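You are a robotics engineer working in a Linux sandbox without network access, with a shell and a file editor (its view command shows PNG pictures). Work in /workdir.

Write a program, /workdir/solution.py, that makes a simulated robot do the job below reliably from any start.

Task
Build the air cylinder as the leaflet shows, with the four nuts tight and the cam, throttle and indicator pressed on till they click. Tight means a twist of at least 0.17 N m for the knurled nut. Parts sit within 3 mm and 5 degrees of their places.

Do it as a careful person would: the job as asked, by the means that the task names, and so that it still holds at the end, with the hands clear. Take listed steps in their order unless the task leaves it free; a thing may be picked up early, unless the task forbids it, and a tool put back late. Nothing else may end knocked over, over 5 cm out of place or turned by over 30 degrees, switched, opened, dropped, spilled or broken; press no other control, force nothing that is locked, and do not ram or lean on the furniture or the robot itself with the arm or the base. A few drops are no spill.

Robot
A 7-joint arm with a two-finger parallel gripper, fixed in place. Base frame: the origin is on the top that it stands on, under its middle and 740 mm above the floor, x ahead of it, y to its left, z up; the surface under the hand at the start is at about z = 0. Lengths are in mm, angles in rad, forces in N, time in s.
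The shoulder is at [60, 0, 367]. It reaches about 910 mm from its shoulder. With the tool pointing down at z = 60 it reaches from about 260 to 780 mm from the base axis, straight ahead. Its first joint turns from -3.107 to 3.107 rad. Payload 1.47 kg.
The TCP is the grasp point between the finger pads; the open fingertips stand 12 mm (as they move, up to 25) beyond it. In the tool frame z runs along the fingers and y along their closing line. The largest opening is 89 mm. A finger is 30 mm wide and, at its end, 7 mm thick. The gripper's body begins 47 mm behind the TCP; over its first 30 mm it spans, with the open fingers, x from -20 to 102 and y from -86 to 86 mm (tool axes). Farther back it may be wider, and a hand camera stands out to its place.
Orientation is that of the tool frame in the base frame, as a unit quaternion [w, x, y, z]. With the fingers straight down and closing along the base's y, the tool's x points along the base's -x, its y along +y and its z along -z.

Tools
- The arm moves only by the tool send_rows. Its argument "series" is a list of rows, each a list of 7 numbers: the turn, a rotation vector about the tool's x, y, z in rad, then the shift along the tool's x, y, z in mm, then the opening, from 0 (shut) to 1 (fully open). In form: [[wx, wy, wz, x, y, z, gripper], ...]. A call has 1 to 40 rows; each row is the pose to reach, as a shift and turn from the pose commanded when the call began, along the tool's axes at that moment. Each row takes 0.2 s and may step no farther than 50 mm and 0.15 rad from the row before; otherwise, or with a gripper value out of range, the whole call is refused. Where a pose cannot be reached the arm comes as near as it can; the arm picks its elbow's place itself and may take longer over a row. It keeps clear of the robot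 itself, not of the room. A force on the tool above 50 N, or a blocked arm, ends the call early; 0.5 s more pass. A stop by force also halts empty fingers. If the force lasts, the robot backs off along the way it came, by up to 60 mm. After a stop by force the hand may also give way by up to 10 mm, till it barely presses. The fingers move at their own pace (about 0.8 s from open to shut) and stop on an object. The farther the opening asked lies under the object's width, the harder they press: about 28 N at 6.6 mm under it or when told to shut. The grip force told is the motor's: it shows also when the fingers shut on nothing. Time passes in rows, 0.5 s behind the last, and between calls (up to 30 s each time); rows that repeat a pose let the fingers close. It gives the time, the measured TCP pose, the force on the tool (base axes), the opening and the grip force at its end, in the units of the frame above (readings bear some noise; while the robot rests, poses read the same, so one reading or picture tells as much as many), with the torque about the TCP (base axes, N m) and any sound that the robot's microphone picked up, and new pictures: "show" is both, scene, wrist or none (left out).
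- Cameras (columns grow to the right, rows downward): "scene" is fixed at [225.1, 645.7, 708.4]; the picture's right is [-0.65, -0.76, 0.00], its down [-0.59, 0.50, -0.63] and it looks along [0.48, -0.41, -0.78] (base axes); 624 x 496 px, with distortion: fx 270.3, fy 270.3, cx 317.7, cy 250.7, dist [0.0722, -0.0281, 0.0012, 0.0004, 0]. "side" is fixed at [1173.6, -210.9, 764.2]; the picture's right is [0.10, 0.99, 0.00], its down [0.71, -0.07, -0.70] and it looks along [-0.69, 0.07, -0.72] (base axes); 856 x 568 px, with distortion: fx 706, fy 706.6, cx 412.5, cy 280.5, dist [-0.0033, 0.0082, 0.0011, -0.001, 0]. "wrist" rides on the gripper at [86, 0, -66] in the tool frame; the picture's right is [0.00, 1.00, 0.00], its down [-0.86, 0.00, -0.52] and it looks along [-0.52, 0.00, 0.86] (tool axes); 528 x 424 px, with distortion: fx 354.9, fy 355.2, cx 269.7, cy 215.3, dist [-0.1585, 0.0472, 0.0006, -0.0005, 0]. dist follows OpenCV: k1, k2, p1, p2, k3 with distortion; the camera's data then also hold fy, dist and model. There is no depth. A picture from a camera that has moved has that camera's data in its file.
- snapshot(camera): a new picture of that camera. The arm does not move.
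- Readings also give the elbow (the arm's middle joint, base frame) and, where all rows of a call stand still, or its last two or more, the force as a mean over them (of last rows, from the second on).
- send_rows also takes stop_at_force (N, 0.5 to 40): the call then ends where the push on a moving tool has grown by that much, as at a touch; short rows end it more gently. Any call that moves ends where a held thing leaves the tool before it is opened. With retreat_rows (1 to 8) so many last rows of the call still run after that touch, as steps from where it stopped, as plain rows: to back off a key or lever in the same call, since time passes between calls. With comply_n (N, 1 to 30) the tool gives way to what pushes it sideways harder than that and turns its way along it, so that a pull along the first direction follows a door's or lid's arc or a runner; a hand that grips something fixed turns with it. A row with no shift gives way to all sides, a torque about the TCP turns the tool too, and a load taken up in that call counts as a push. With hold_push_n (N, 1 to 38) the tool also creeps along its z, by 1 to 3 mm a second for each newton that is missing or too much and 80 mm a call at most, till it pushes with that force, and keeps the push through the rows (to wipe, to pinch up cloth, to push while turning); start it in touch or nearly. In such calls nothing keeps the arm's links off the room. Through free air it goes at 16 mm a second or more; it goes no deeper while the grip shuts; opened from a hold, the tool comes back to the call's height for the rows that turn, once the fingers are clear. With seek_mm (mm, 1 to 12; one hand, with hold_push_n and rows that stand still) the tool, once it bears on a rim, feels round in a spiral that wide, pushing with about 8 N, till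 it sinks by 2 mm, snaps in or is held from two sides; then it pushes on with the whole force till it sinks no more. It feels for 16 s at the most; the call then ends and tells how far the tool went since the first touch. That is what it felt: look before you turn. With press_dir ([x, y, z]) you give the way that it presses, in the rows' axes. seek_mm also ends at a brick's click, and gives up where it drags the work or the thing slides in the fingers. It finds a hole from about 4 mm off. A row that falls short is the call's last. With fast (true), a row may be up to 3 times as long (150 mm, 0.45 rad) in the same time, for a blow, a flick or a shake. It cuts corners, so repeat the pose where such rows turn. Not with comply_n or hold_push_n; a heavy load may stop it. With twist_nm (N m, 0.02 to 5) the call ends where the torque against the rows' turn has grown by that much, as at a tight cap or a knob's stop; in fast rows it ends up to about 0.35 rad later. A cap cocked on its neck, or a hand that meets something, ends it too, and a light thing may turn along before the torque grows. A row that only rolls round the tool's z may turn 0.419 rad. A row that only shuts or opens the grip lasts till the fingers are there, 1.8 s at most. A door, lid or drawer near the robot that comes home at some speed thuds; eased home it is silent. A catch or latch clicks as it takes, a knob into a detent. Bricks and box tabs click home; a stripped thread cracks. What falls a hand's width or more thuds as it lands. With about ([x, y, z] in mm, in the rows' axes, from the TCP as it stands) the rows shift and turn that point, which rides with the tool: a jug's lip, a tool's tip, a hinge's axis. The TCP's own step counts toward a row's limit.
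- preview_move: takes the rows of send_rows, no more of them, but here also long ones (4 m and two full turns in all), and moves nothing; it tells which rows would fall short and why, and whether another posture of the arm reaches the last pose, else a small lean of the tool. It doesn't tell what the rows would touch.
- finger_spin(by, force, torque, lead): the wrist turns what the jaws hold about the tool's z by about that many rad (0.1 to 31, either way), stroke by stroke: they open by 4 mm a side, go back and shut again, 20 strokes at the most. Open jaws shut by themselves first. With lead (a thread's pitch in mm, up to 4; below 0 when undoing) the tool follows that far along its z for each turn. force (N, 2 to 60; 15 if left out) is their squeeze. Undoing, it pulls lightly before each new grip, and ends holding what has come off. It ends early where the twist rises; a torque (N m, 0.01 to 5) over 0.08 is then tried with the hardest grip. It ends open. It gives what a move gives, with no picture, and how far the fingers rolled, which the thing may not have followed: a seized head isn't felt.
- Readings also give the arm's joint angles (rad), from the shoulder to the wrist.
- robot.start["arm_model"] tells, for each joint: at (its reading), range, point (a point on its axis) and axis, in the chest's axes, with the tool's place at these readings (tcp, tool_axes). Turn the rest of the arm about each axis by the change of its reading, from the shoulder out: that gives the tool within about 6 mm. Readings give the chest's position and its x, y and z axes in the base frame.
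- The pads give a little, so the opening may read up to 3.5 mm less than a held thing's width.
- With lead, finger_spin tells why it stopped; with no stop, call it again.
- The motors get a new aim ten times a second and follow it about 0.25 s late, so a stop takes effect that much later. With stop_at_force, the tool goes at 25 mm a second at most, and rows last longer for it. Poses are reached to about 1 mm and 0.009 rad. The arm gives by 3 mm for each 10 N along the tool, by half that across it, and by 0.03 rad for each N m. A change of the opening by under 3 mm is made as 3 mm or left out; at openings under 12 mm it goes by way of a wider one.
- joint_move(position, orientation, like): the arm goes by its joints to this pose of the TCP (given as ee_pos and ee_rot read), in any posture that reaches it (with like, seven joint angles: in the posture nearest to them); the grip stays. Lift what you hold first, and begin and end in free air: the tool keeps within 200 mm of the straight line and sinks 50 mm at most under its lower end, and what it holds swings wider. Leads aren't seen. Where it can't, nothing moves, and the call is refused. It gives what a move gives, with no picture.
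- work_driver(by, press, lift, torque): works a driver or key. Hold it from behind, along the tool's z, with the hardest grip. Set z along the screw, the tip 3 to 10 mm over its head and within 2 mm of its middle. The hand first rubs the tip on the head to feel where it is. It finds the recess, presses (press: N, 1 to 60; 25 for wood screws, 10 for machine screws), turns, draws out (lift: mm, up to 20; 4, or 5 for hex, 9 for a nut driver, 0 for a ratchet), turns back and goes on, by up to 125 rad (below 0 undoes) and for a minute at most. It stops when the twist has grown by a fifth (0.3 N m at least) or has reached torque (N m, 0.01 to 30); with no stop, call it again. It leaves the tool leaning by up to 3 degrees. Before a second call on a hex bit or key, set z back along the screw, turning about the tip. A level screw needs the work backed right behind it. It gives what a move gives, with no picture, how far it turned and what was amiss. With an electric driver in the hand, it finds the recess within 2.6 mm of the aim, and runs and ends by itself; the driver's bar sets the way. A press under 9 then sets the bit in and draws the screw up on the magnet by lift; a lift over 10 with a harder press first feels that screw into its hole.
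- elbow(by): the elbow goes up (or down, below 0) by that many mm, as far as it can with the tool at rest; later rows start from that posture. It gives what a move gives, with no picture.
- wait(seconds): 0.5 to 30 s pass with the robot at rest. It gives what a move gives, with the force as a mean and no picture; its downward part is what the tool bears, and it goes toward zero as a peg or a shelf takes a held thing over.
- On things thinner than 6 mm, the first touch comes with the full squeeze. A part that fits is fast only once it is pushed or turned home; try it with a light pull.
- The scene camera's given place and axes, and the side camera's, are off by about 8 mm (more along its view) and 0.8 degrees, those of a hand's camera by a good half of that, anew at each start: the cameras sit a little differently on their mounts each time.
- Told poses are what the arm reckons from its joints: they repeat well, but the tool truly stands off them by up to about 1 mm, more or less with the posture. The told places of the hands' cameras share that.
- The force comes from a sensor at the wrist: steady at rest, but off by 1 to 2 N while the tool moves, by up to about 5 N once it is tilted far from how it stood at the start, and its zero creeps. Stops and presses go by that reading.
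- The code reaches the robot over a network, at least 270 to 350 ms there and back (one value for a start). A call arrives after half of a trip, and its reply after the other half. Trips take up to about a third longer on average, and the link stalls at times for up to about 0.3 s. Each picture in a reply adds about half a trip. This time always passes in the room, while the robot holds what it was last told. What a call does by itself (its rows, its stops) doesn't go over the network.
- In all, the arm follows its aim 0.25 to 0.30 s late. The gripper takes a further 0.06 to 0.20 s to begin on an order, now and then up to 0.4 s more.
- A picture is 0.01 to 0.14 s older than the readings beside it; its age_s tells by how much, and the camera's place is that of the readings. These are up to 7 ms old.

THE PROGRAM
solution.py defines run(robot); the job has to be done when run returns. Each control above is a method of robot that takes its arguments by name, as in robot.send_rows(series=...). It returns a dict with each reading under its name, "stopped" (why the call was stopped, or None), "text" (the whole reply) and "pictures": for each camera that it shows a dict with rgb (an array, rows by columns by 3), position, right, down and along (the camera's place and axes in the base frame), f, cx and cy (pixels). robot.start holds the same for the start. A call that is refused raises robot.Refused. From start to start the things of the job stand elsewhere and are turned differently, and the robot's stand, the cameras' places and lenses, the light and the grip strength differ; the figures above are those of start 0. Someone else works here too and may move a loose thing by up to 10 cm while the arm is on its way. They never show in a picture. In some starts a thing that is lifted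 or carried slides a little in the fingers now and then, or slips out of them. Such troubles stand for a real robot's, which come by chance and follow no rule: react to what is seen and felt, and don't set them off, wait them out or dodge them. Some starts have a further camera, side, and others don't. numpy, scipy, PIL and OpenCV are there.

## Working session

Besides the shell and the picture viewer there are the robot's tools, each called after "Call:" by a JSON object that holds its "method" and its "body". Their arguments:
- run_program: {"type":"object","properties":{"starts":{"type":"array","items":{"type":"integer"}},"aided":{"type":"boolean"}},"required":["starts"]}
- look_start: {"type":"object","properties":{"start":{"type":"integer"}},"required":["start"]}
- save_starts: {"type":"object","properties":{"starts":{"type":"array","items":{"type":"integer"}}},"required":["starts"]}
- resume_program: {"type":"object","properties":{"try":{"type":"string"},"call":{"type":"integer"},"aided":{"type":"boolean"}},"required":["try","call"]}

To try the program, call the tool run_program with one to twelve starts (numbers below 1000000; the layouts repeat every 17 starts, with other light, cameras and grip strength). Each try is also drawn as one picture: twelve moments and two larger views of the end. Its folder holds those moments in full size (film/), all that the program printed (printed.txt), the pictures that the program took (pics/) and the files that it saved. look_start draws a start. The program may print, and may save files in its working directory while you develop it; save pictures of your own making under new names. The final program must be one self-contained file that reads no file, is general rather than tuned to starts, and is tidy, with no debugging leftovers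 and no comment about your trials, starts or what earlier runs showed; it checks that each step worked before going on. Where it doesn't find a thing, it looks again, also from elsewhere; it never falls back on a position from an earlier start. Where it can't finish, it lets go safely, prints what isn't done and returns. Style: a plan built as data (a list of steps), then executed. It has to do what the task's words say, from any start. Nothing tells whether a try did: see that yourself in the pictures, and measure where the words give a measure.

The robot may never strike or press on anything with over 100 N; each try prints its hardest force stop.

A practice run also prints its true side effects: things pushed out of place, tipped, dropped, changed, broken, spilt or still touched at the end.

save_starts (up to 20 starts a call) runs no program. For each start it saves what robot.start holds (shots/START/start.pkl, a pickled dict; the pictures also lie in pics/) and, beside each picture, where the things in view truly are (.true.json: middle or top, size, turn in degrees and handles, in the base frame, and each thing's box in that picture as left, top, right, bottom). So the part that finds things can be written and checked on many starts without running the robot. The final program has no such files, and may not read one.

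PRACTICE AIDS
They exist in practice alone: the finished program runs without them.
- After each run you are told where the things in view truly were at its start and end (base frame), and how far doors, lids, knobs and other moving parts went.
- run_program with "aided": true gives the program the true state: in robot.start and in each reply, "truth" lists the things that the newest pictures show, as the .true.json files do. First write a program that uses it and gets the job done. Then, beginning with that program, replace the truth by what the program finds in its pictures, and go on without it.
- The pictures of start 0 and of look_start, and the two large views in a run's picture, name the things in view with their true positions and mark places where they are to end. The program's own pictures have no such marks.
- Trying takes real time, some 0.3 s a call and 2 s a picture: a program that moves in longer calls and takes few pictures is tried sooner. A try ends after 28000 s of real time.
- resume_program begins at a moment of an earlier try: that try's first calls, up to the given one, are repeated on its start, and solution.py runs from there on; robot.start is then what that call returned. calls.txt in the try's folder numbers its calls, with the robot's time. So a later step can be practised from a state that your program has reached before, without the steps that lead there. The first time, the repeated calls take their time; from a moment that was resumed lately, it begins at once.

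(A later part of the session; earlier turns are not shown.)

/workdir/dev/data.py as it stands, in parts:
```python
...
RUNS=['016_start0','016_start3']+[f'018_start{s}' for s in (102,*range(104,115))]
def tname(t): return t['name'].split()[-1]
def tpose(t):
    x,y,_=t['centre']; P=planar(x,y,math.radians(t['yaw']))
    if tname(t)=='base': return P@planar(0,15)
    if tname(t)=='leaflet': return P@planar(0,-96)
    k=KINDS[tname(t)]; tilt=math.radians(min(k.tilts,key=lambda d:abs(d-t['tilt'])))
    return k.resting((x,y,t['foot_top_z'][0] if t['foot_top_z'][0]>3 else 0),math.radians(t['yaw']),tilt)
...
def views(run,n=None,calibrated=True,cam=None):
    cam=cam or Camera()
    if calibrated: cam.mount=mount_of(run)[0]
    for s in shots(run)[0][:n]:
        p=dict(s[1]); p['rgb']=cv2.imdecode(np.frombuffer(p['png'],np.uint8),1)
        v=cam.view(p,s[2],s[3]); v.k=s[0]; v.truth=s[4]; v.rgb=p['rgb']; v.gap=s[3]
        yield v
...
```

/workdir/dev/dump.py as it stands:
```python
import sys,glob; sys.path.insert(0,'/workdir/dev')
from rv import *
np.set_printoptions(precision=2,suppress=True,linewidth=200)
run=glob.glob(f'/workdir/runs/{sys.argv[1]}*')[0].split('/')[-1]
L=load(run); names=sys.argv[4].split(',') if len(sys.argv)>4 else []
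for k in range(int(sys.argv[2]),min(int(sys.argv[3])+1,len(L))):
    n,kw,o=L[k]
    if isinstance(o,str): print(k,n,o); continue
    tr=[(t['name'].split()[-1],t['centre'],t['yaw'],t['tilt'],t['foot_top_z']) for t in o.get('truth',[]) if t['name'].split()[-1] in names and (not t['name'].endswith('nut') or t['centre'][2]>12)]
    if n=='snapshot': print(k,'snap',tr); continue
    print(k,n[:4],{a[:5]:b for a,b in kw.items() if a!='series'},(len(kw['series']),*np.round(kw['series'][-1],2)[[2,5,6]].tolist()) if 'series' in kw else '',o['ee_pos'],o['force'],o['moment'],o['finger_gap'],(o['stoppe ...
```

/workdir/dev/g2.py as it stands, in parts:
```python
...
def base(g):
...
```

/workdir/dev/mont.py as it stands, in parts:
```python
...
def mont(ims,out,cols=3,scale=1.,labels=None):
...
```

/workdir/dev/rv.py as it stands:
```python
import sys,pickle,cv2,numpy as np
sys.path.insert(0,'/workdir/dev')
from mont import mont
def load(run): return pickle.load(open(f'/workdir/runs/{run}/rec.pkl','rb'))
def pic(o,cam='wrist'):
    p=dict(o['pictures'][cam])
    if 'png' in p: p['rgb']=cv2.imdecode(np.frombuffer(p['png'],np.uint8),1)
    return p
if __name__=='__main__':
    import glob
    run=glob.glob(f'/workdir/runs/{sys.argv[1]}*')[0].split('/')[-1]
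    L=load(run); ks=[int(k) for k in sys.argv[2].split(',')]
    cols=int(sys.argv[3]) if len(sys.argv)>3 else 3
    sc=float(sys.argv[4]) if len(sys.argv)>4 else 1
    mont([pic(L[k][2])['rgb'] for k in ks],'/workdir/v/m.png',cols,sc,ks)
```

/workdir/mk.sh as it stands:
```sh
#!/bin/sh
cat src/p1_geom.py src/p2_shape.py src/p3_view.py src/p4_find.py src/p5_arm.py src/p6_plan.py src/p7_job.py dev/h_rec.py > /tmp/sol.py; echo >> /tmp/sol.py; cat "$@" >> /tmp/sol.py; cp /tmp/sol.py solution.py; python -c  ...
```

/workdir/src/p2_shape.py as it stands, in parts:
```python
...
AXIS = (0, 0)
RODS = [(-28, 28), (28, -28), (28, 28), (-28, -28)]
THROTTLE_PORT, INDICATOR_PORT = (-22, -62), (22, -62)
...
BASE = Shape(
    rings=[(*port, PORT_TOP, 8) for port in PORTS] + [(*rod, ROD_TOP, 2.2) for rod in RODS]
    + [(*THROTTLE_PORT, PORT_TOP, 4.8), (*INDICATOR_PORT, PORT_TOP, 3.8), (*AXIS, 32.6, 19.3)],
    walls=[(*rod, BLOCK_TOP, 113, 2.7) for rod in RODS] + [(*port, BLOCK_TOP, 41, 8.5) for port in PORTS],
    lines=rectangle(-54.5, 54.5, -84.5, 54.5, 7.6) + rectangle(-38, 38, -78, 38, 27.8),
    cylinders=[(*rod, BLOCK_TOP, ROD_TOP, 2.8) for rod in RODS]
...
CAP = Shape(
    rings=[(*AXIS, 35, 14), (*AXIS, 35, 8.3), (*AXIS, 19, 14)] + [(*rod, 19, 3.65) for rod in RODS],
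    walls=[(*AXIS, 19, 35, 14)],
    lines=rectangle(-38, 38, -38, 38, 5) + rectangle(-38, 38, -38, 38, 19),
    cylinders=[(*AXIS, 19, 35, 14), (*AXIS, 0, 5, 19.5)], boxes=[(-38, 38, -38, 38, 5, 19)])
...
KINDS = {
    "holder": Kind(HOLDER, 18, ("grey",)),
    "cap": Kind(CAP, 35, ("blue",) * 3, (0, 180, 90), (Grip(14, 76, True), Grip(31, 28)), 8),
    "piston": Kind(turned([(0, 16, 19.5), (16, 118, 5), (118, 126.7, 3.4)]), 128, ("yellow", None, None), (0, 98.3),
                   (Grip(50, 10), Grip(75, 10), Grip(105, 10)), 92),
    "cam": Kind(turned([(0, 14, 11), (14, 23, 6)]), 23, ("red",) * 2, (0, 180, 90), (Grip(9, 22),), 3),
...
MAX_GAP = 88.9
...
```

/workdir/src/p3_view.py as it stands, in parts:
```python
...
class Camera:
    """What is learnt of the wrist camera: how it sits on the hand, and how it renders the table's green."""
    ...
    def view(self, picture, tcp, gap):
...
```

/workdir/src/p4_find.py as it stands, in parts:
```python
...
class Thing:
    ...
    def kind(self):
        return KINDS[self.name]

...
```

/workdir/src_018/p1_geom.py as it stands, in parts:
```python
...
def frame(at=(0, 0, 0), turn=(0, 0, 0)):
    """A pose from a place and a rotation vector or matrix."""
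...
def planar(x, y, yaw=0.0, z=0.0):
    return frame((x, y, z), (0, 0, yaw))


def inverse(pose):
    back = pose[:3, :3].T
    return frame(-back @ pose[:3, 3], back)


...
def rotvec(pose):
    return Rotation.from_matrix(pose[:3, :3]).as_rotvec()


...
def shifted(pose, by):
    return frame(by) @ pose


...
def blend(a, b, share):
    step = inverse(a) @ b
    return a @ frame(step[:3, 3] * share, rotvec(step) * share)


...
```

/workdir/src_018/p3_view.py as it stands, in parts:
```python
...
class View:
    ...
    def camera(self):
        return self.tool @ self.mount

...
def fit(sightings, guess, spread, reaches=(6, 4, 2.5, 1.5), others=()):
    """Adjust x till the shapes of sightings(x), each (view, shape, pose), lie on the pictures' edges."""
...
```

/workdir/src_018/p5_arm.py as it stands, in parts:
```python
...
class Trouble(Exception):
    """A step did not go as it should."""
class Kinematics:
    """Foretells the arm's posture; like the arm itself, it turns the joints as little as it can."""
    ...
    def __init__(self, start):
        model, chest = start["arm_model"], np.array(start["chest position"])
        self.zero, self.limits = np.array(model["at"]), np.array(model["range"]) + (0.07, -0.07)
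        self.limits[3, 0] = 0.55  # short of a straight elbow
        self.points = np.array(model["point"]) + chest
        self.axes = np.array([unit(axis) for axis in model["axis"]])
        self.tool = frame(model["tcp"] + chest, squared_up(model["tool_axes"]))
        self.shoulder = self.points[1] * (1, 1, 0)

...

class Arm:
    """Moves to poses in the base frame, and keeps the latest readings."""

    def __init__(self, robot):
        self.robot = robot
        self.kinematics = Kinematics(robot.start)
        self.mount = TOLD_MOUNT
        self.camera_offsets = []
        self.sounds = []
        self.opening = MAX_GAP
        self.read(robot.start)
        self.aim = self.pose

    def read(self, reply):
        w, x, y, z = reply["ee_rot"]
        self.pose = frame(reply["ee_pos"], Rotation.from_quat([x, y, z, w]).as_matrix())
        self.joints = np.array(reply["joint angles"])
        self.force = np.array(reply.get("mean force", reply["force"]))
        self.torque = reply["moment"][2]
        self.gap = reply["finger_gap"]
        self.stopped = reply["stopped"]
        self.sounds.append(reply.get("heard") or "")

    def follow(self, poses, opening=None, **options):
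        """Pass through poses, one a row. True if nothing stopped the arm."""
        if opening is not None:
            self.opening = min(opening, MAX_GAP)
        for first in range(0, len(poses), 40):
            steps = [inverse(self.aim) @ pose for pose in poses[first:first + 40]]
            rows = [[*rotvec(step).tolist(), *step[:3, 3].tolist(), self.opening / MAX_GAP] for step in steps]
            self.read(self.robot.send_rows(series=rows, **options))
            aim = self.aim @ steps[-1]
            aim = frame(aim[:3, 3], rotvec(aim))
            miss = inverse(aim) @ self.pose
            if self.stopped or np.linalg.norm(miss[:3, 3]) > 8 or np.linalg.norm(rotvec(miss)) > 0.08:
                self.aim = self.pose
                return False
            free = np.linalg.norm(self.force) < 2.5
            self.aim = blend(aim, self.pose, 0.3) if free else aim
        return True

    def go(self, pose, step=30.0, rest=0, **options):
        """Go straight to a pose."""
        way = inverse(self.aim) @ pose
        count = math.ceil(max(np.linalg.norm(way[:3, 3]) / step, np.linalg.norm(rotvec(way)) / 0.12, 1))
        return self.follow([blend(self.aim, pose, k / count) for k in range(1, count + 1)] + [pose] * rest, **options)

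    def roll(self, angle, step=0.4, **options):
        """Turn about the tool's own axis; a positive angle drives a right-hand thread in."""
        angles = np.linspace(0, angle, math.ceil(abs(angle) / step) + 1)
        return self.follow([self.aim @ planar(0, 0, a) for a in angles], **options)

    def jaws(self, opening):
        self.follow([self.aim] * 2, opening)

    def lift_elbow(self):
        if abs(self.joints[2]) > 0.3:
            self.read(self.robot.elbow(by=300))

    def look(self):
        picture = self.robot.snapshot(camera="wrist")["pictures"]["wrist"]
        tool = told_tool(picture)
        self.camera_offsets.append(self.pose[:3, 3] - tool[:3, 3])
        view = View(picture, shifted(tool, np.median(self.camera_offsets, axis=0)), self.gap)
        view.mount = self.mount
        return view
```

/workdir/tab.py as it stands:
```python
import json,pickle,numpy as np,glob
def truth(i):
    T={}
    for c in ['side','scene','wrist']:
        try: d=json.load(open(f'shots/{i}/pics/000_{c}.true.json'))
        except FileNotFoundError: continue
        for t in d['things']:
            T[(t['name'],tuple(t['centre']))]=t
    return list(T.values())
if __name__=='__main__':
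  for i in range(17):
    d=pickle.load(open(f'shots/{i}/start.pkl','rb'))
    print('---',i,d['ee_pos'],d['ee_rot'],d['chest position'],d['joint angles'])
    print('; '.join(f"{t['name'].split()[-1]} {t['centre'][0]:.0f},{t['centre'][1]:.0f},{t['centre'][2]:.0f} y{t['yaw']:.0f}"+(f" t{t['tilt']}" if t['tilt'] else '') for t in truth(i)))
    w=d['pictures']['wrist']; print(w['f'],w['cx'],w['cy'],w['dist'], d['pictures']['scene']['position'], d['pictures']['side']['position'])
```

View /workdir/start0/pics/000_side.png

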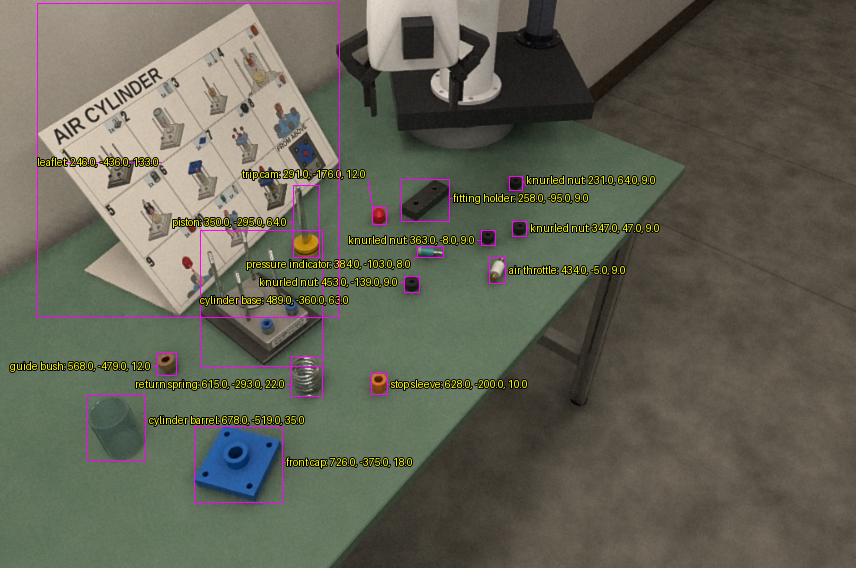

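```bash
cd /workdir && ls runs/018_start102 runs/018_start102/film && sed -n 1,200p runs/018_start102/printed.txt | cut -c1-220 | head -120; cat dev/tplan.py
```

```text
runs/018_start102:
calls.txt
film
film.png
pics
printed.txt
rec.pkl
solution.py

runs/018_start102/film:
00_0s.png
01_40s.png
02_97s.png
03_147s.png
04_215s.png
05_345s.png
06_481s.png
07_737s.png
08_866s.png
09_1015s.png
10_1256s.png
11_1457s.png
[28 t=54 rt=64] calib [-2.34  5.17 10.2   0.01 -0.   -0.    0.12  0.97 -0.01] 0.8955136981419257 Fit(x=array([-2.58,  3.11, 11.84,  0.  , -0.  ,  0.  ,  0.33,  1.1 , -0.02]), match=0.7033183347418446, count=4123)
[29 t=58 rt=67] move barrel [801.32  -0.7   49.75   0.     0.52] [524.37  -0.42  49.75   0.     0.52] False
[31 t=64 rt=72] seen Fit(x=array([ 0.56,  1.99, -0.  ]), match=0.6739695197657535, count=152)
[35 t=72 rt=79] low [-0.21  0.12 -0.  ] 0.6188216902251936
[35 t=72 rt=79] H [-20.24   0.    46.06] [-20.    0.   45.9]
[39 t=77 rt=86] held Fit(x=array([-0.17, -0.55,  0.8 ,  0.  ]), match=0.8489739851518111, count=110) [0.85, 0.85, 0.47]
[45 t=93 rt=100] move barrel [531.49  -0.42  71.25   0.     0.  ] [557.11  -0.72 101.25  -0.1    0.  ] True
[47 t=97 rt=104] seen Fit(x=array([ 0.2 ,  1.67, -0.  ]), match=0.5574959701632861, count=161)
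[51 t=104 rt=110] low [-0.2   0.27 -0.  ] 0.5765669822692872
[51 t=104 rt=110] H [-0.45  0.   71.6 ] [ 0.    0.   71.25]
[55 t=109 rt=116] held Fit(x=array([-0.01, -0.41,  0.65, -0.  ]), match=0.5506356644303831, count=146) [0.55, 0.39, 0.21]
[58 t=118 rt=128] held Fit(x=array([ 0.18, -0.1 , -0.  ,  0.  ]), match=0.5450690433896821, count=145) [0.55, 0.37, 0.29]
[58 t=118 rt=128] base Fit(x=array([-0.03, -0.36,  0.  ]), match=0.7587951242107235, count=292)
[60 t=123 rt=131] probe [0. 0.] [ 0.42 -0.23 30.  ] [0.28 0.01 0.6 ]
[63 t=126 rt=135] in None
[63 t=126 rt=135] DONE barrel [('base', [489.0, -360.0, 63.0], 0, [0.0, 126.0]), ('barrel', [478.0, -371.0, 65.0], 0, [30.0, 100.0])]
[64 t=128 rt=135] move piston [413.6   -0.79 117.05   0.     0.  ] [557.18  -0.72 152.05  -0.1    0.  ] True
[66 t=130 rt=137] seen Fit(x=array([ 0.19,  1.49, -0.  ]), match=0.8016568301768785, count=178)
[70 t=138 rt=142] low [ 0.33  0.16 -0.  ] 0.6917599881632944
[70 t=138 rt=142] H [  0.06   0.   117.4 ] [  0.     0.   117.05]
[74 t=142 rt=146] held Fit(x=array([-0.06, -0.54, -0.13, -0.  ]), match=0.7489436712020483, count=156) [0.75, 0.73, 0.44]
[77 t=149 rt=152] held Fit(x=array([-0.05,  0.04, -0.15, -0.  ]), match=0.7581201528573965, count=154) [0.76, 0.77, 0.39]
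[77 t=149 rt=152] base Fit(x=array([-0.03,  0.43, -0.  ]), match=0.6967916799146076, count=430)
[79 t=160 rt=159] probe [0. 0.] [ 0.47 -0.01 35.  ] [0.57 0.02 3.3 ]
[82 t=163 rt=162] in None
[82 t=163 rt=162] DONE piston [('base', [489.0, -360.0, 63.0], 0, [0.0, 126.0]), ('piston', [477.0, -370.0, 99.0], 0, [35.0, 163.0])]
[83 t=165 rt=163] move sleeve [602.09  -0.34  32.19   0.     0.  ] [557.17  -0.72 129.19  -0.1    0.  ] True
[85 t=168 rt=165] seen Fit(x=array([-0.04,  1.95, -0.  ]), match=0.9367088607594937, count=79)
[89 t=176 rt=171] low [ 0.  -0.9  0. ] 0.01087602558015268
[91 t=179 rt=174] move sleeve [601.4   -0.34  32.19   0.     0.  ] [557.17  -0.72 129.19  -0.1    0.  ] True
[93 t=181 rt=176] MOVED {'name': 'stop sleeve', 'centre': [571.0, -118.0, 10.0], 'size': [20.0, 19.0, 20.0], 'yaw': -105.0, 'tilt': 0, 'foot_top_z': [0.0, 20.0]}
[93 t=181 rt=176] seen Fit(x=array([ 0.11,  1.21, -0.  ]), match=0.9620253164556962, count=79)
[93 t=181 rt=176] move sleeve [524.18  -0.22  32.19   0.     0.  ] [557.17  -0.72 129.19  -0.1    0.  ] True
[95 t=183 rt=178] seen Fit(x=array([-0.24,  0.27, -0.  ]), match=0.9746835443037974, count=79)
[99 t=192 rt=183] low [-0.66  0.45  0.  ] 0.7241788453693632
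[99 t=192 rt=183] H [-0.91  0.   32.3 ] [ 0.    0.   32.19]
[103 t=197 rt=186] held Fit(x=array([-0.04, -0.48,  0.47, -0.02]), match=0.7532646696446306, count=59) [0.75, 0.14, 0.12]
[106 t=205 rt=193] held Fit(x=array([-0.05, -0.02,  0.4 , -0.01]), match=0.7484258878028999, count=59) [0.75, 0.17, 0.13]
[106 t=205 rt=193] base Fit(x=array([-0.2 , -0.12,  0.  ]), match=0.7099271717638073, count=404)
[108 t=215 rt=201] probe [0. 0.] [ 0.15  0.03 94.9 ] [ 0.29 -0.27  0.1 ]
[111 t=219 rt=204] in None
[111 t=219 rt=204] DONE sleeve [('base', [489.0, -360.0, 63.0], 0, [0.0, 126.0]), ('sleeve', [477.0, -371.0, 61.0], 0, [51.0, 71.0])]
[112 t=221 rt=205] move spring [627.51  -0.49  49.46   0.     0.  ] [557.38  -0.72 128.46  -0.1    0.  ] True
[114 t=223 rt=207] seen Fit(x=array([-0.04,  0.14, -0.  ]), match=0.5119336446126302, count=126)
[118 t=231 rt=212] low [-0.41  0.27 -0.  ] 0.3893038330078125
[118 t=231 rt=212] H [-0.16 -0.   50.4 ] [ 0.    0.   50.46]
[122 t=236 rt=216] held Fit(x=array([ 0.  , -0.2 ,  3.32, -0.01]), match=0.44089260435940925, count=114) [0.39, 0.44, 0.27]
[125 t=242 rt=222] held Fit(x=array([-0.  , -0.05,  0.05, -0.01]), match=0.4366846586528577, count=114) [0.44, 0.36, 0.39]
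[125 t=242 rt=222] base Fit(x=array([ 0.26, -0.11, -0.  ]), match=0.6896079839662064, count=430)
[128 t=255 rt=231] probe [0. 0.] [ 0.27  0.53 76.08] [0.2  0.22 0.1 ]
[131 t=259 rt=235] in None
[131 t=259 rt=235] DONE spring [('base', [489.0, -360.0, 63.0], 0, [0.0, 126.0]), ('spring', [477.0, -370.0, 73.0], 0, [51.0, 94.0])]
[132 t=261 rt=236] move cap [765.49  -0.51  22.77   0.13   0.26] [681.27  -0.54  22.77   0.     0.26] False
[134 t=264 rt=237] seen Fit(x=array([0.23, 2.78, 0.01]), match=0.9176495971679688, count=250)
[138 t=272 rt=242] low [-0.25  0.14  0.  ] 0.5188687365988026
[138 t=272 rt=242] H [-7.73  0.   21.95] [-7.12 -0.   21.66]
[142 t=278 rt=248] held Fit(x=array([-0.33, -0.54,  0.71,  0.  ]), match=0.7532107331031976, count=172) [0.75, 0.75, 0.09]
[148 t=292 rt=257] move cap [680.41  -0.54  24.93   0.     0.  ] [557.13  -0.72 119.93  -0.1    0.  ] True
[150 t=295 rt=259] seen Fit(x=array([-1.16,  0.09,  0.  ]), match=0.8979332912490663, count=251)
[154 t=304 rt=264] low [-0.09  0.41 -0.  ] 0.7068157275188018
[154 t=304 rt=264] H [-0.15 -0.   25.  ] [ 0.    0.   24.93]
[158 t=309 rt=270] held Fit(x=array([ 0.15, -0.53,  0.23,  0.  ]), match=0.6112929545175869, count=223) [0.61, 0.12, 0.08]
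[161 t=316 rt=278] held Fit(x=array([ 0.09, -0.01,  0.24,  0.  ]), match=0.5810712463652606, count=223) [0.58, 0.14, 0.1]
[161 t=316 rt=278] base Fit(x=array([-0.22,  0.18,  0.  ]), match=0.7059050860390386, count=327)
[163 t=327 rt=289] probe [0. 0.] [ 0.06  0.21 95.4 ] [-0.06 -0.36  0.2 ]
[166 t=331 rt=293] in None
[166 t=331 rt=293] DONE cap [('base', [489.0, -360.0, 63.0], 0, [0.0, 126.0]), ('cap', [478.0, -371.0, 113.0], 0, [95.0, 130.0])]
[166 t=331 rt=293] move nut [416.76  -0.34  32.16   0.     0.  ] [583.39  -0.78 152.16  -0.04   0.  ] True
[168 t=334 rt=295] seen Fit(x=array([-0.08,  2.15, -0.  ]), match=0.7351675164209653, count=73)
[172 t=342 rt=299] low [-0.18 -0.3  -0.  ] 0.6736987861427101
[172 t=342 rt=299] H [-0.02  0.   31.8 ] [ 0.    0.   32.16]
[176 t=347 rt=303] held Fit(x=array([-0.04, -0.3 ,  0.09,  0.02]), match=0.5356082916259766, count=58) [0.54, 0.05, 0.12]
[179 t=356 rt=310] held Fit(x=array([-0.02, -0.24,  0.2 ,  0.02]), match=0.7289422750473022, count=64) [0.73, 0.12, 0.17]
[179 t=356 rt=310] base Fit(x=array([-0.12,  0.01, -0.  ]), match=0.7716160365513393, count=245)
[181 t=360 rt=313] probe [0. 0.] [-28.09  27.78 124.61] [ 2.05 -0.01 -0.2 ]
[184 t=364 rt=317] probe [1. 0.] [-27.05  28.42 120.3 ] [ 0.08 -0.35  0.5 ]
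[185 t=367 rt=321] stroke 32.9 [ 2.7 -2.3 -2.8] 0.04 22.1 False
[188 t=377 rt=330] stroke 27.7 [-2.9 -0.3  0.6] 0.03 22.1 False
[191 t=386 rt=338] stroke 22.5 [-2.3 -2.1  0.3] 0.02 22.1 False
[194 t=396 rt=346] stroke 17.3 [-2.1 -2.   0.1] 0.02 22.1 False
[197 t=406 rt=356] stroke 12.1 [-2.1 -1.6  0.3] 0.0 21.8 False
[200 t=415 rt=366] stroke 6.9 [-2.  -2.   0.3] 0.02 21.8 False
[203 t=425 rt=377] stroke 1.7 [-3.  -1.   0.3] 0.0 21.8 False
[206 t=432 rt=385] stroke -0.0 [-0.1 -3.   0.1] 0.03 21.1 False
[209 t=436 rt=389] in None
[209 t=436 rt=389] DONE nut [('base', [488.0, -360.0, 63.0], 0, [0.0, 126.0]), ('nut', [475.0, -410.0, 123.0], 0, [114.0, 131.0])]
[210 t=438 rt=390] move nut [303.01  -0.03  32.16   0.     0.  ] [533.07  -0.67 152.16  -0.15   0.  ] True
[212 t=441 rt=392] seen Fit(x=array([-0.94,  1.8 , -0.  ]), match=0.8516033642912564, count=73)
[216 t=450 rt=395] low [-0.01 -0.33 -0.  ] 0.5287689208984375
[216 t=450 rt=395] H [ 0.32  0.   31.9 ] [ 0.    0.   32.16]
[220 t=455 rt=398] held Fit(x=array([-0.04, -0.41, -0.31,  0.01]), match=0.5463105563459725, count=58) [0.55, 0.11, 0.15]
[223 t=464 rt=405] held Fit(x=array([-0.03, -0.18, -0.43,  0.02]), match=0.7128255875384222, count=61) [0.71, 0.11, 0.18]
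[223 t=464 rt=405] base Fit(x=array([ 0.28,  0.63, -0.01]), match=0.6684842074874544, count=274)
[225 t=469 rt=409] probe [0. 0.] [ 28.35 -28.17 124.29] [ 0.09 -0.35  0.  ]
[228 t=473 rt=413] probe [1. 0.] [ 28.41 -28.83 119.8 ] [ 0.36 -0.2   0.9 ]
[229 t=476 rt=418] stroke 33.1 [ 4.9 -2.4 -4.4] 0.01 21.8 False
[232 t=487 rt=430] stroke 27.9 [ 1.1 -0.5 -2.4] 0.02 21.8 False
[235 t=498 rt=440] stroke 22.7 [ 1.6 -0.9 -2.1] -0.01 21.8 False
[238 t=509 rt=450] stroke 17.5 [ 1.5 -0.9 -2.1] 0.0 21.8 False
[241 t=520 rt=462] stroke 12.3 [ 1.8 -0.7 -1.9] -0.01 22.1 False
[244 t=531 rt=474] stroke 7.1 [ 1.  -0.5 -2. ] 0.0 22.1 False
[247 t=542 rt=488] stroke 1.9 [ 1.7 -0.7 -2.1] -0.01 22.1 False
[250 t=551 rt=495] stroke -0.0 [-1.9 -0.1  0.5] 0.03 22.1 False
[253 t=554 rt=499] in None
[253 t=554 rt=499] DONE nut [('base', [488.0, -360.0, 63.0], 0, [0.0, 126.0]), ('nut', [475.0, -409.0, 123.0], 0, [114.0, 131.0]), ('nut', [478.0, -330.0, 123.0], 0, [114.0, 131.0])]
[254 t=556 rt=499] move nut [290.72   0.16  32.16   0.     0.  ] [526.95  -0.77 152.16  -0.06   0.  ] True
[256 t=560 rt=501] seen Fit(x=array([-0.74,  1.11, -0.  ]), match=0.8378277884589301, count=72)
[260 t=568 rt=505] low [ 0.11 -0.6  -0.  ] 0.663327935623796
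[260 t=568 rt=505] H [ 0.83  0.   32.4 ] [ 0.    0.   32.16]
[264 t=573 rt=508] held Fit(x=array([-0.02, -0.56,  0.08,  0.02]), match=0.514158308506012, count=64) [0.51, 0.14, 0.16]
[267 t=584 rt=515] held Fit(x=array([-0.04, -0.08,  0.07,  0.02]), match=0.709125280380249, count=64) [0.71, 0.22, 0.23]
[267 t=584 rt=515] base Fit(x=array([-0.18,  0.2 ,  0.02]), match=0.61090271289532, count=104)
[269 t=588 rt=518] probe [0. 0.] [ 27.91  27.59 126.3 ] [ 0.29 -0.13  0.8 ]
[272 t=592 rt=524] probe [1. 0.] [ 28.76  27.61 125.5 ] [ 0.43 -0.27  0.7 ]
[275 t=596 rt=530] probe [0.5 0.9] [ 28.82  28.79 126.4 ] [-0.29  0.27  0.6 ]
[278 t=600 rt=538] probe [-0.5  0.9] [ 27.37  29.19 126.6 ] [ 0.21 -0.06  0.8 ]
[281 t=604 rt=545] probe [-1.  0.] [ 26.62  27.98 126.4 ] [-0.5   0.06  0.5 ]
[284 t=608 rt=550] probe [-0.5 -0.9] [ 27.28  27.36 126.4 ] [ 0.   -0.14  0.8 ]
[287 t=613 rt=557] probe [ 0.5 -0.9] [ 29.2   26.78 120.  ] [0.7  0.44 0.4 ]
[288 t=616 rt=564] stroke 32.9 [ 5.3 -2.  -4.4] 0.04 22.1 False
import sys,pickle,time,json
sys.path.insert(0,'/workdir')
exec(''.join(open(f'/workdir/src/{n}.py').read() for n in('p1_geom','p2_shape','p3_view','p5_arm','p6_plan')))
from tab import truth
np.set_printoptions(precision=2,suppress=True,linewidth=200)
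@dataclass
class Step: name:str; at:tuple; release:float
STEPS=[Step('barrel',AXIS,30),Step('piston',AXIS,35),Step('sleeve',AXIS,95),Step('spring',AXIS,76),Step('cap',AXIS,95)]+[Step('nut',r,120) for r in RODS]+[Step('bush',AXIS,116),Step('cam',AXIS,154),Step('throttle',THROTTLE_PORT,35),Step('indicator',INDICATOR_PORT,35)]
LEAF={8:(419,-250,180),12:(223,-363,135),13:(207,-513,138),16:(200,-480,135)}
class R: pass
def setup(s):
    r=R(); r.start=pickle.load(open(f'/workdir/shots/{s}/start.pkl','rb')); arm=Arm(r); tb=Table()
    arm.aim=hand_pose((420,0,400),0); arm.joints=arm.kinematics.solve(arm.aim)
    T=truth(s); lf=LEAF.get(s)
    for t in T:
        n=t['name'].split()[-1]; x,y,_=t['centre']; yaw=math.radians(t['yaw'])
        if n=='base': tb.base=planar(x,y,yaw)@planar(0,15)
        elif n=='leaflet': lf=(x,y,t['yaw'])
        else: tb.loose.append(Thing(n,KINDS[n].resting((x,y,0),yaw,math.radians(t['tilt']))))
    tb.fixtures.append((LEAFLET,planar(lf[0],lf[1],math.radians(lf[2]))@planar(0,-96)))
    pts=np.array([t.middle[:2] for t in tb.loose]); pts=np.vstack([pts+100*toward(a)[:2] for a in np.arange(8)*math.pi/4])
    tb.outline=cv2.convexHull(pts.astype(np.float32))
    return arm,tb,Planner(arm,tb)
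def do(arm,tb,pl,part,st):
    out=[]
    for k in range(5):
        t0=time.time()
        try: m=pl.next_move(part,st)
        except Trouble: out.append(f'FAIL at {part.middle} tilt {tilt_of(part.pose):.2f} ({time.time()-t0:.1f}s)'); break
        a,b=arm.kinematics.polar(m.pick),arm.kinematics.polar(m.place)
        out.append(f'[r{a[0]:.0f} psi{a[3]:.1f} p{math.degrees(a[4]):.0f} w{m.width} o{m.opening} e{np.linalg.norm(m.entry-m.pick):.0f} -> r{b[0]:.0f} psi{b[3]:.1f} p{math.degrees(b[4]):.0f} {time.time()-t0:.1f}s]')
        arm.aim=raised(m.place,50); arm.joints=arm.kinematics.solve(arm.aim,arm.kinematics.solve(m.place)); part.pose=m.place@m.held
        if m.final: break
    return out
if __name__=='__main__':
  for s in map(int,sys.argv[1:]):
    arm,tb,pl=setup(s); print('---',s)
    for st in STEPS:
        part=next(t for t in tb.loose if t.name==st.name); out=do(arm,tb,pl,part,st)
        if len(out)>1 or ' p0 ' not in out[0]: print('  ',st.name,*out)
        tb.loose.remove(part); tb.built.append(Thing(st.name,planar(*st.at,0,{'sleeve':51,'spring':51,'nut':114}.get(st.name,st.release))))
```

```bash
cd /workdir && cat > dev/t10.py <<'EOF'
# seat check statistics
exec(open('/workdir/dev/data.py').read())
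import re
SEATS=[('barrel',AXIS,30),('piston',AXIS,35),('sleeve',AXIS,51),('spring',AXIS,51),('cap',AXIS,95)]+[('nut',r,114) for r in RODS]+[('bush',AXIS,116),('cam',AXIS,153),('throttle',THROTTLE_PORT,32),('indicator',INDICATOR_PORT,32)]
def stat(v,base,i,built):
    name,at,home=SEATS[i]; kind=KINDS[name]
    hid=[(BASE,base)]+[(KINDS[n].shape,base@planar(*a,0,h)) for n,a,h in built if n not in('barrel','spring')]
    pose=base@planar(*at,0,home)
    f=fit(lambda x:[(v,kind.shape,shifted(pose,x))],(0,0,0),(.7,.7,1.5),(3,2,1.5),hid)
    return f
res={}
for run in RUNS[2:]:
    txt=open(f'runs/{run}/printed.txt').read()
    ins=[(int(m[1]),m[2]) for m in re.finditer(r'\[(\d+) t=[^\]]*\] in None\n\[[^\]]*\] DONE (\w+)',txt)]
    V={v.k:v for v in views(run) if any(v.k==k for k,_ in ins) or v.k<30}
    prev=V[max(k for k in V if k<30)]; built=[]; i=0; out=[]
    for k,name in ins:
        while SEATS[i][0]!=name: i+=1
        v=V[k]
        def base_of(v):
            t=[t for t in v.truth if tname(t)=='base']
            if not t: return None
            b=tpose(t[0]); sh=[(BASE,np.eye(4))]+[(CAP,planar(0,0,0,95))]*any(n=='cap' for n,_,_ in built)
            f=fit(lambda x:[(v,s,b@planar(*x)@p) for s,p in sh],(0,0,0),(2,2,.02),(5,3,2,1.5),[(KINDS[n].shape,b@planar(*a,0,h)) for n,a,h in built]); return b@planar(*f.x)
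        b0=base_of(prev); n=stat(prev,b0,i,built) if b0 is not None else None
        b=base_of(v); p=stat(v,b,i,built)
        res.setdefault(name,[]).append((p.match,p.count,n.match if n else -1,n.count if n else 0,p.x[2]))
        built.append(SEATS[i]); prev=v; i+=1
        if i==len(SEATS): break
for n,r in res.items():
    r=np.array(r); print(n,'\n pos',r[:,0],r[:,1].astype(int),'\n neg',r[:,2],'\n dz',r[:,4].round(1))
EOF
time python dev/t10.py; grep -h " base Fit" runs/018*/printed.txt | sed 's/.*match=\([0-9.]*\), count=\([0-9]*\).*/\1 \2/' | sort -n | head -20 | tr '\n' ';'; grep -h "pressed" runs/018*/printed.txt | head -8
```

```text
barrel 
 pos [0.65 0.59 0.74 0.65 0.72 0.69 0.5  0.68 0.57 0.64 0.63 0.75] [161 162 161 162 161 162 161 162 162 161 162 161] 
 neg [0.15 0.37 0.38 0.22 0.   0.29 0.1  0.   0.15 0.   0.   0.23] 
 dz [-0.2 -0.1  0.  -0.1  0.8 -0.3 -0.4 -0.2 -0.7 -0.7 -0.4  0.1]
piston 
 pos [0.67 0.52 0.66 0.6  0.58 0.65 0.48 0.38 0.57 0.56 0.52 0.61] [178 180 180 180 178 180 179 180 178 179 178 179] 
 neg [0.16 0.13 0.14 0.17 0.25 0.24 0.11 0.13 0.14 0.13 0.18 0.09] 
 dz [-0.3 -0.3 -0.2 -0.1  1.1 -0.5 -0.4  0.6 -0.1 -1.  -0.5 -1. ]
sleeve 
 pos [0.76 0.51 0.69 0.67 0.64 0.76 0.48 0.6  0.53 0.78 0.66 0.6 ] [49 49 48 48 48 48 50 45 45 49 46 48] 
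 neg [0.18 0.21 0.2  0.21 0.24 0.19 0.19 0.21 0.19 0.28 0.18 0.21] 
 dz [-0.4 -0.6 -0.4 -0.5 -0.1  0.1 -0.5  0.2 -0.3 -0.7 -0.2 -0.9]
spring 
 pos [0.57 0.47 0.46 0.51 0.54 0.52 0.57 0.55 0.44 0.52 0.6  0.54] [ 94 116  94 116 116  94  94  94 114  93  92  94] 
 neg [0.24 0.24 0.28 0.27 0.33 0.24 0.19 0.27 0.26 0.21 0.27 0.24] 
 dz [-1.5  0.2 -0.  -0.3 -0.3 -0.7 -0.7 -1.7 -0.5 -1.6 -2.2 -0.4]
cap 
 pos [0.83 0.85 0.85 0.71 0.85 0.82 0.83 0.54 0.8  0.78 0.76 0.79] [209 212 194 213 212 189 212 197 212 210 199 212] 
 neg [0.17 0.19 0.2  0.25 0.24 0.2  0.12 0.14 0.15 0.18 0.2  0.2 ] 
 dz [-0.4 -0.4 -0.5 -0.9  0.2 -1.  -0.9 -0.4 -0.3 -0.4 -0.7 -0.2]
nut 
 pos [0.76 0.77 0.26 0.76 0.81 0.79 0.8  0.76 0.83 0.85 0.81 0.84 0.73 0.74 0.83 0.81 0.76 0.79 0.83 0.83 0.81 0.89 0.72 0.81 0.75 0.72 0.75 0.69 0.81 0.78 0.13 0.78 0.72 0.69 0.8  0.77 0.76 0.78 0.71
 0.7  0.84 0.86 0.72 0.71 0.71 0.82 0.82] [73 73 73 73 73 73 70 73 72 72 72 72 72 72 73 73 70 72 72 73 72 72 72 66 73 73 69 73 73 73 72 73 68 73 73 73 72 72 72 73 72 72 72 73 71 73 72] 
 neg [0.08 0.12 0.   0.16 0.08 0.2  0.1  0.15 0.12 0.17 0.47 0.12 0.14 0.14 0.06 0.11 0.12 0.28 0.15 0.12 0.12 0.08 0.23 0.07 0.11 0.08 0.04 0.24 0.06 0.13 0.   0.14 0.07 0.21 0.06 0.06 0.1  0.12 0.16
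 0.   0.09 0.06 0.27 0.09 0.3  0.06 0.19] 
 dz [-0.7 -0.6 -0.1 -0.3 -0.5 -0.9 -0.4 -0.3 -1.  -0.7 -0.8 -0.8 -0.4 -0.6 -0.8 -0.9  1.2  0.2  0.  -0.2 -1.4 -1.2 -0.6 -0.8 -1.1 -0.9 -1.3 -0.5 -0.8 -0.8 -0.  -0.2 -0.  -0.5 -0.8 -0.6 -0.9 -1.4 -0.5
 -1.  -0.7 -0.9  0.  -0.2 -0.4 -0.6 -0.8]
bush 
 pos [0.78 0.8  0.8  0.8  0.64 0.67 0.86 0.85 0.66 0.77 0.74] [45 45 46 41 45 46 43 64 62 47 47] 
 neg [0.22 0.16 0.19 0.23 0.23 0.13 0.11 0.19 0.17 0.16 0.24] 
 dz [ 0.2  0.4  0.1  0.2  0.4  0.2 -0.1  0.1  0.6  0.6  0.4]
cam 
 pos [0.53 0.51 0.53 0.48 0.52 0.53 0.45 0.46 0.5  0.5  0.37] [77 77 83 81 81 84 81 85 77 80 76] 
 neg [0.15 0.14 0.12 0.12 0.11 0.16 0.12 0.13 0.13 0.12 0.09] 
 dz [0.8 0.7 0.3 0.7 0.7 0.4 1.1 0.7 1.5 0.9 0.2]
throttle 
 pos [0.89 0.82 0.78 0.89 0.8  0.82 0.79 0.75] [80 77 72 40 82 34 88 89] 
 neg [0.28 0.24 0.28 0.24 0.38 0.01 0.33 0.17] 
 dz [-0.2 -0.3 -0.4  0.2  0.2 -1.4 -0.4 -0.3]
indicator 
 pos [0.61 0.56 0.57 0.49 0.88 0.58 0.59 0.85] [103  98  94  94  24  96  94  28] 
 neg [0.16 0.16 0.1  0.26 0.01 0.29 0.21 0.26] 
 dz [-1.  -0.   0.  -0.6  0.4  0.3 -0.1  0.1]
0.32011329426484947 136;0.3786836266517639 256;0.39822271692822553 342;0.4090634021130237 91;0.4336304877214371 314;0.45615362351940525 217;0.45887967010042563 134;0.4725643793741862 72;0.47562223735608555 95;0.47778260474111517 102;0.47784143335678997 136;0.4779135386149089 63;0.4785322513220445 106;0.4897959183673469 98;0.5001996721540178 70;0.5059970580425459 97;0.5096051132469847 285;0.5098039215686274 102;0.515614779490345 159;0.5186766775030839 190;[614 t=1238 rt=1414] pressed 0.04136013499785918 [0.6 0.4 2. ] ['snap']
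[667 t=1340 rt=1766] pressed 0.24136013499786202 [0.6 0.4 2.1] []
[669 t=1346 rt=1775] pressed -1.0586398650021351 [0.2 0.5 2.2] ['snap']
[723 t=1445 rt=1861] pressed -0.05863986500213514 [0.4 0.2 2.8] []
[725 t=1451 rt=1873] pressed -1.258639865002138 [ 0.1 -0.6  2.6] ['snap']
[558 t=1076 rt=1294] pressed -0.05863986500213514 [-0.8 -0.9  1. ] ['snap']
[583 t=1133 rt=1344] pressed -1.0586398650021351 [-1.  -0.4  0.6] ['snap']
[622 t=1213 rt=1417] pressed 0.24136013499786202 [-0.7 -0.3  1.6] []
real	0m28.550s
user	0m27.851s
sys	0m0.520s
```

```bash
cd /workdir && cat > dev/t11.py <<'EOF'
exec(open('/workdir/dev/data.py').read())
import re
ims=[]
for run,idx in (('018_start102',2),('018_start110',2),('018_start110',3)):
    txt=open(f'runs/{run}/printed.txt').read()
    ins=[int(m[1]) for m in re.finditer(r'\[(\d+) t=[^\]]*\] in None\n\[[^\]]*\] DONE nut',txt)]
    v=next(v for v in views(run) if v.k==ins[idx]); ims.append(v.rgb); print(run,v.k,[(t['centre'],t['yaw'],t['foot_top_z']) for t in v.truth if tname(t) in('nut','base')])
mont(ims,'v/m.png',3,1)
EOF
python dev/t11.py; grep -h "DONE nut\|TROUBLE" runs/018_start102/printed.txt | cut -c1-300
```

```text
018_start102 312 [([488.0, -360.0, 63.0], 133.0, [0.0, 126.0]), ([475.0, -410.0, 123.0], 79.0, [114.0, 131.0]), ([231.0, 64.0, 9.0], -161.0, [0.0, 17.0]), ([437.0, -368.0, 123.0], -17.0, [114.0, 131.0]), ([478.0, -330.0, 123.0], -146.0, [114.0, 131.0])]
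018_start110 356 [([472.0, 34.0, 63.0], 176.0, [0.0, 126.0]), ([516.0, 226.0, 9.0], 23.0, [0.0, 17.0]), ([497.0, -11.0, 123.0], -170.0, [114.0, 131.0]), ([441.0, -7.0, 123.0], 100.0, [114.0, 131.0]), ([445.0, 49.0, 123.0], 119.0, [114.0, 131.0])]
018_start110 417 [([472.0, 34.0, 63.0], 176.0, [0.0, 126.0]), ([500.0, 45.0, 123.0], 122.0, [114.0, 131.0]), ([497.0, -11.0, 123.0], -170.0, [114.0, 131.0]), ([441.0, -7.0, 123.0], 100.0, [114.0, 131.0]), ([445.0, 49.0, 123.0], 119.0, [114.0, 131.0])]
[209 t=436 rt=389] DONE nut [('base', [488.0, -360.0, 63.0], 0, [0.0, 126.0]), ('nut', [475.0, -410.0, 123.0], 0, [114.0, 131.0])]
[253 t=554 rt=499] DONE nut [('base', [488.0, -360.0, 63.0], 0, [0.0, 126.0]), ('nut', [475.0, -409.0, 123.0], 0, [114.0, 131.0]), ('nut', [478.0, -330.0, 123.0], 0, [114.0, 131.0])]
[312 t=684 rt=709] DONE nut [('base', [488.0, -360.0, 63.0], 0, [0.0, 126.0]), ('nut', [475.0, -410.0, 123.0], 0, [114.0, 131.0]), ('nut', [437.0, -368.0, 123.0], 0, [114.0, 131.0]), ('nut', [478.0, -330.0, 123.0], 0, [114.0, 131.0])]
[368 t=823 rt=893] DONE nut [('base', [488.0, -360.0, 63.0], 0, [0.0, 126.0]), ('nut', [475.0, -410.0, 123.0], 0, [114.0, 131.0]), ('nut', [516.0, -372.0, 123.0], 0, [114.0, 131.0]), ('nut', [437.0, -368.0, 123.0], 0, [114.0, 131.0]), ('nut', [478.0, -330.0, 123.0], 0, [114.0, 131.0])]
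[573 t=1159 rt=1338] DONE nut [('base', [487.0, -360.0, 63.0], 0, [0.0, 126.0]), ('nut', [474.0, -410.0, 122.0], 0, [114.0, 131.0]), ('nut', [516.0, -372.0, 122.0], 0, [114.0, 131.0]), ('nut', [436.0, -368.0, 122.0], 0, [114.0, 131.0]), ('nut', [478.0, -331.0, 122.0], 0, [114.0, 131.0])]
```

View /workdir/v/m.png

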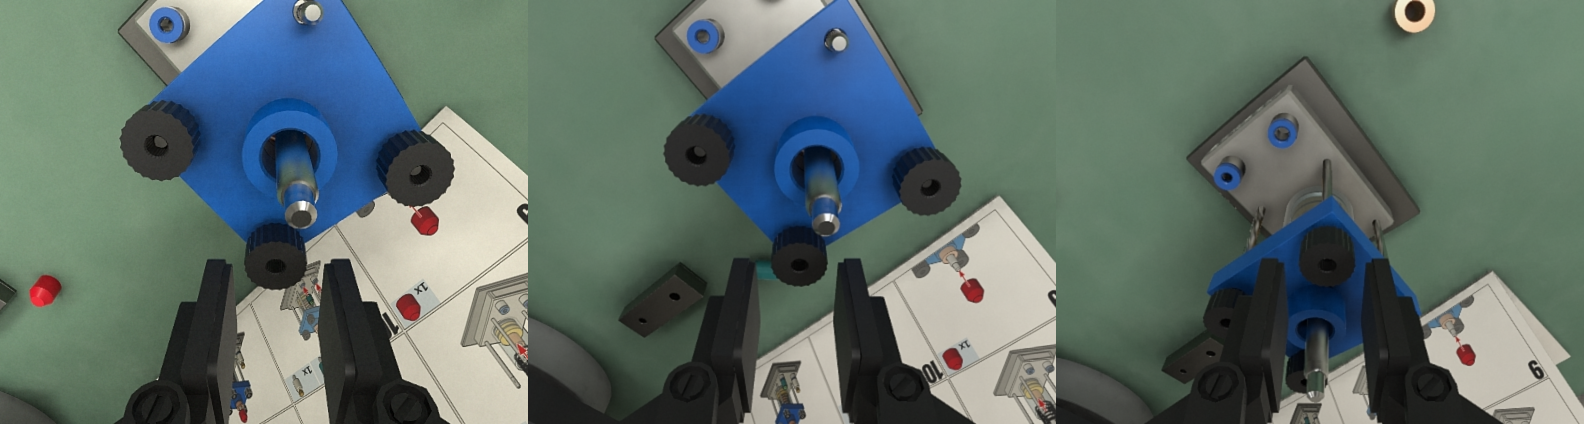

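```bash
cd /workdir && python - <<'EOF'
import re
s=open('src/p5_arm.py').read()
s=s.replace("self.limits[3, 0] = 0.55  # short of a straight elbow","self.limits[3, 0] = 0.45  # short of a straight elbow")
i=s.index('class Arm:')
s=s[:i]+'''class Arm:
    """Moves to poses in the base frame, and keeps the latest readings."""

    def __init__(self, robot):
        self.robot = robot
        self.kinematics = Kinematics(robot.start)
        self.camera = Camera()
        self.clicks = 0
        self.opening = MAX_GAP
        self.read(robot.start)
        self.aim = self.pose    # the pose that the arm was last told

    def read(self, reply):
        w, x, y, z = reply["ee_rot"]
        self.pose = frame(reply["ee_pos"], Rotation.from_quat([x, y, z, w]).as_matrix())
        self.joints = np.array(reply["joint angles"])
        self.force = np.array(reply["force"])
        self.gap = reply["finger_gap"]
        self.stopped = reply["stopped"] or ""
        self.clicks += any(sound in (reply.get("heard") or "") for sound in ("snap", "click"))

    def command(self, control, **arguments):
        try:
            self.read(control(**arguments))
        except self.robot.Refused as refusal:
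            raise Trouble(f"a move was refused: {refusal}") from refusal

    def row(self, pose):
        step = inverse(self.aim) @ pose
        return [*rotvec(step).tolist(), *step[:3, 3].tolist(), self.opening / MAX_GAP]

    def follow(self, poses, opening=None, **options):
        """Pass through poses, one a row. True if nothing stopped the arm."""
        if opening is not None:
            self.opening = min(opening, MAX_GAP)
        for first in range(0, len(poses), 40):
            some = poses[first:first + 40]
            self.command(self.robot.send_rows, series=[self.row(pose) for pose in some], **options)
            aim = frame(some[-1][:3, 3], rotvec(some[-1]))
            miss = inverse(aim) @ self.pose
            if self.stopped or np.linalg.norm(miss[:3, 3]) > 8 or np.linalg.norm(rotvec(miss)) > 0.08:
                self.aim = self.pose
                return False
            self.aim = blend(aim, self.pose, 0.3) if np.linalg.norm(self.force) < 2.5 else aim
        return True

    def go(self, pose, step=30.0, rest=0, **options):
        """Go straight to a pose."""
        way = inverse(self.aim) @ pose
        count = math.ceil(max(np.linalg.norm(way[:3, 3]) / step, np.linalg.norm(rotvec(way)) / 0.12, 1))
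        return self.follow([blend(self.aim, pose, k / count) for k in range(1, count + 1)] + [pose] * rest, **options)

    def roll(self, angle, step=0.4, **options):
        """Turn about the tool's own axis; a positive angle drives a right-hand thread in."""
        angles = np.linspace(0, angle, math.ceil(abs(angle) / step) + 1)
        return self.follow([self.aim @ planar(0, 0, a) for a in angles], **options)

    def jaws(self, opening):
        self.follow([self.aim] * 2, opening)

    def seek(self, width, force):
        """Feel round for the hole under the held part, and push the part down into it."""
        self.command(self.robot.send_rows, series=[self.row(self.aim)] * 5, seek_mm=width, hold_push_n=force,
                     press_dir=(-self.aim[2, :3]).tolist())
        self.aim = self.pose

    def twist_home(self, torque):
        """Turn what the jaws hold with the hardest grip, and open them. True if it bore the torque."""
        self.command(self.robot.finger_spin, by=1.0, force=28, torque=torque)
        self.aim, self.opening = self.pose, self.gap
        return "torque asked" in self.stopped

    def lift_elbow(self):
        if abs(self.joints[2]) > 0.3:
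            self.command(self.robot.elbow, by=300)

    def look(self):
        return self.camera.view(self.robot.snapshot(camera="wrist")["pictures"]["wrist"], self.pose[:3, 3], self.gap)


'''
open('src/p5_arm.py','w').write(s)
EOF
grep -h " spin " runs/018*/printed.txt | head -5 | cut -c1-700; python dev/dump.py 018_start104 0 600 | grep -n "fing" | head
```

```text
[564 t=1148 rt=1324] spin 0]] | fingers rolled: 0.017 | strokes: 2 | stopped: the twist at the wrist rose to the torque asked for [-0.05, 0.11, 0.02]
[490 t=957 rt=1180] spin 0]] | fingers rolled: 0.436 | strokes: 2 | stopped: the twist at the wrist rose to the torque asked for [0.06, -0.07, -0.01]
[491 t=1072 rt=1365] spin 0]] | fingers rolled: 0.157 | strokes: 2 | stopped: the twist at the wrist rose to the torque asked for [-0.21, 0.05, 0.01]
[582 t=1185 rt=1413] spin 0]] | fingers rolled: 0.017 | strokes: 2 | stopped: the twist at the wrist rose to the torque asked for [0.04, -0.19, 0.03]
[611 t=1225 rt=1860] spin 0]] | fingers rolled: 0.017 | strokes: 2 | stopped: the twist at the wrist rose to the torque asked for [0.09, -0.05, 0.01]
491:490 fing {'by': 1.0, 'force': 28, 'torqu': 0.22}  [444.0, -174.6, 146.2] [-0.4, -0.5, -0.4] [0.06, -0.07, -0.01] 33.5 the twist at the wrist rose to 
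```

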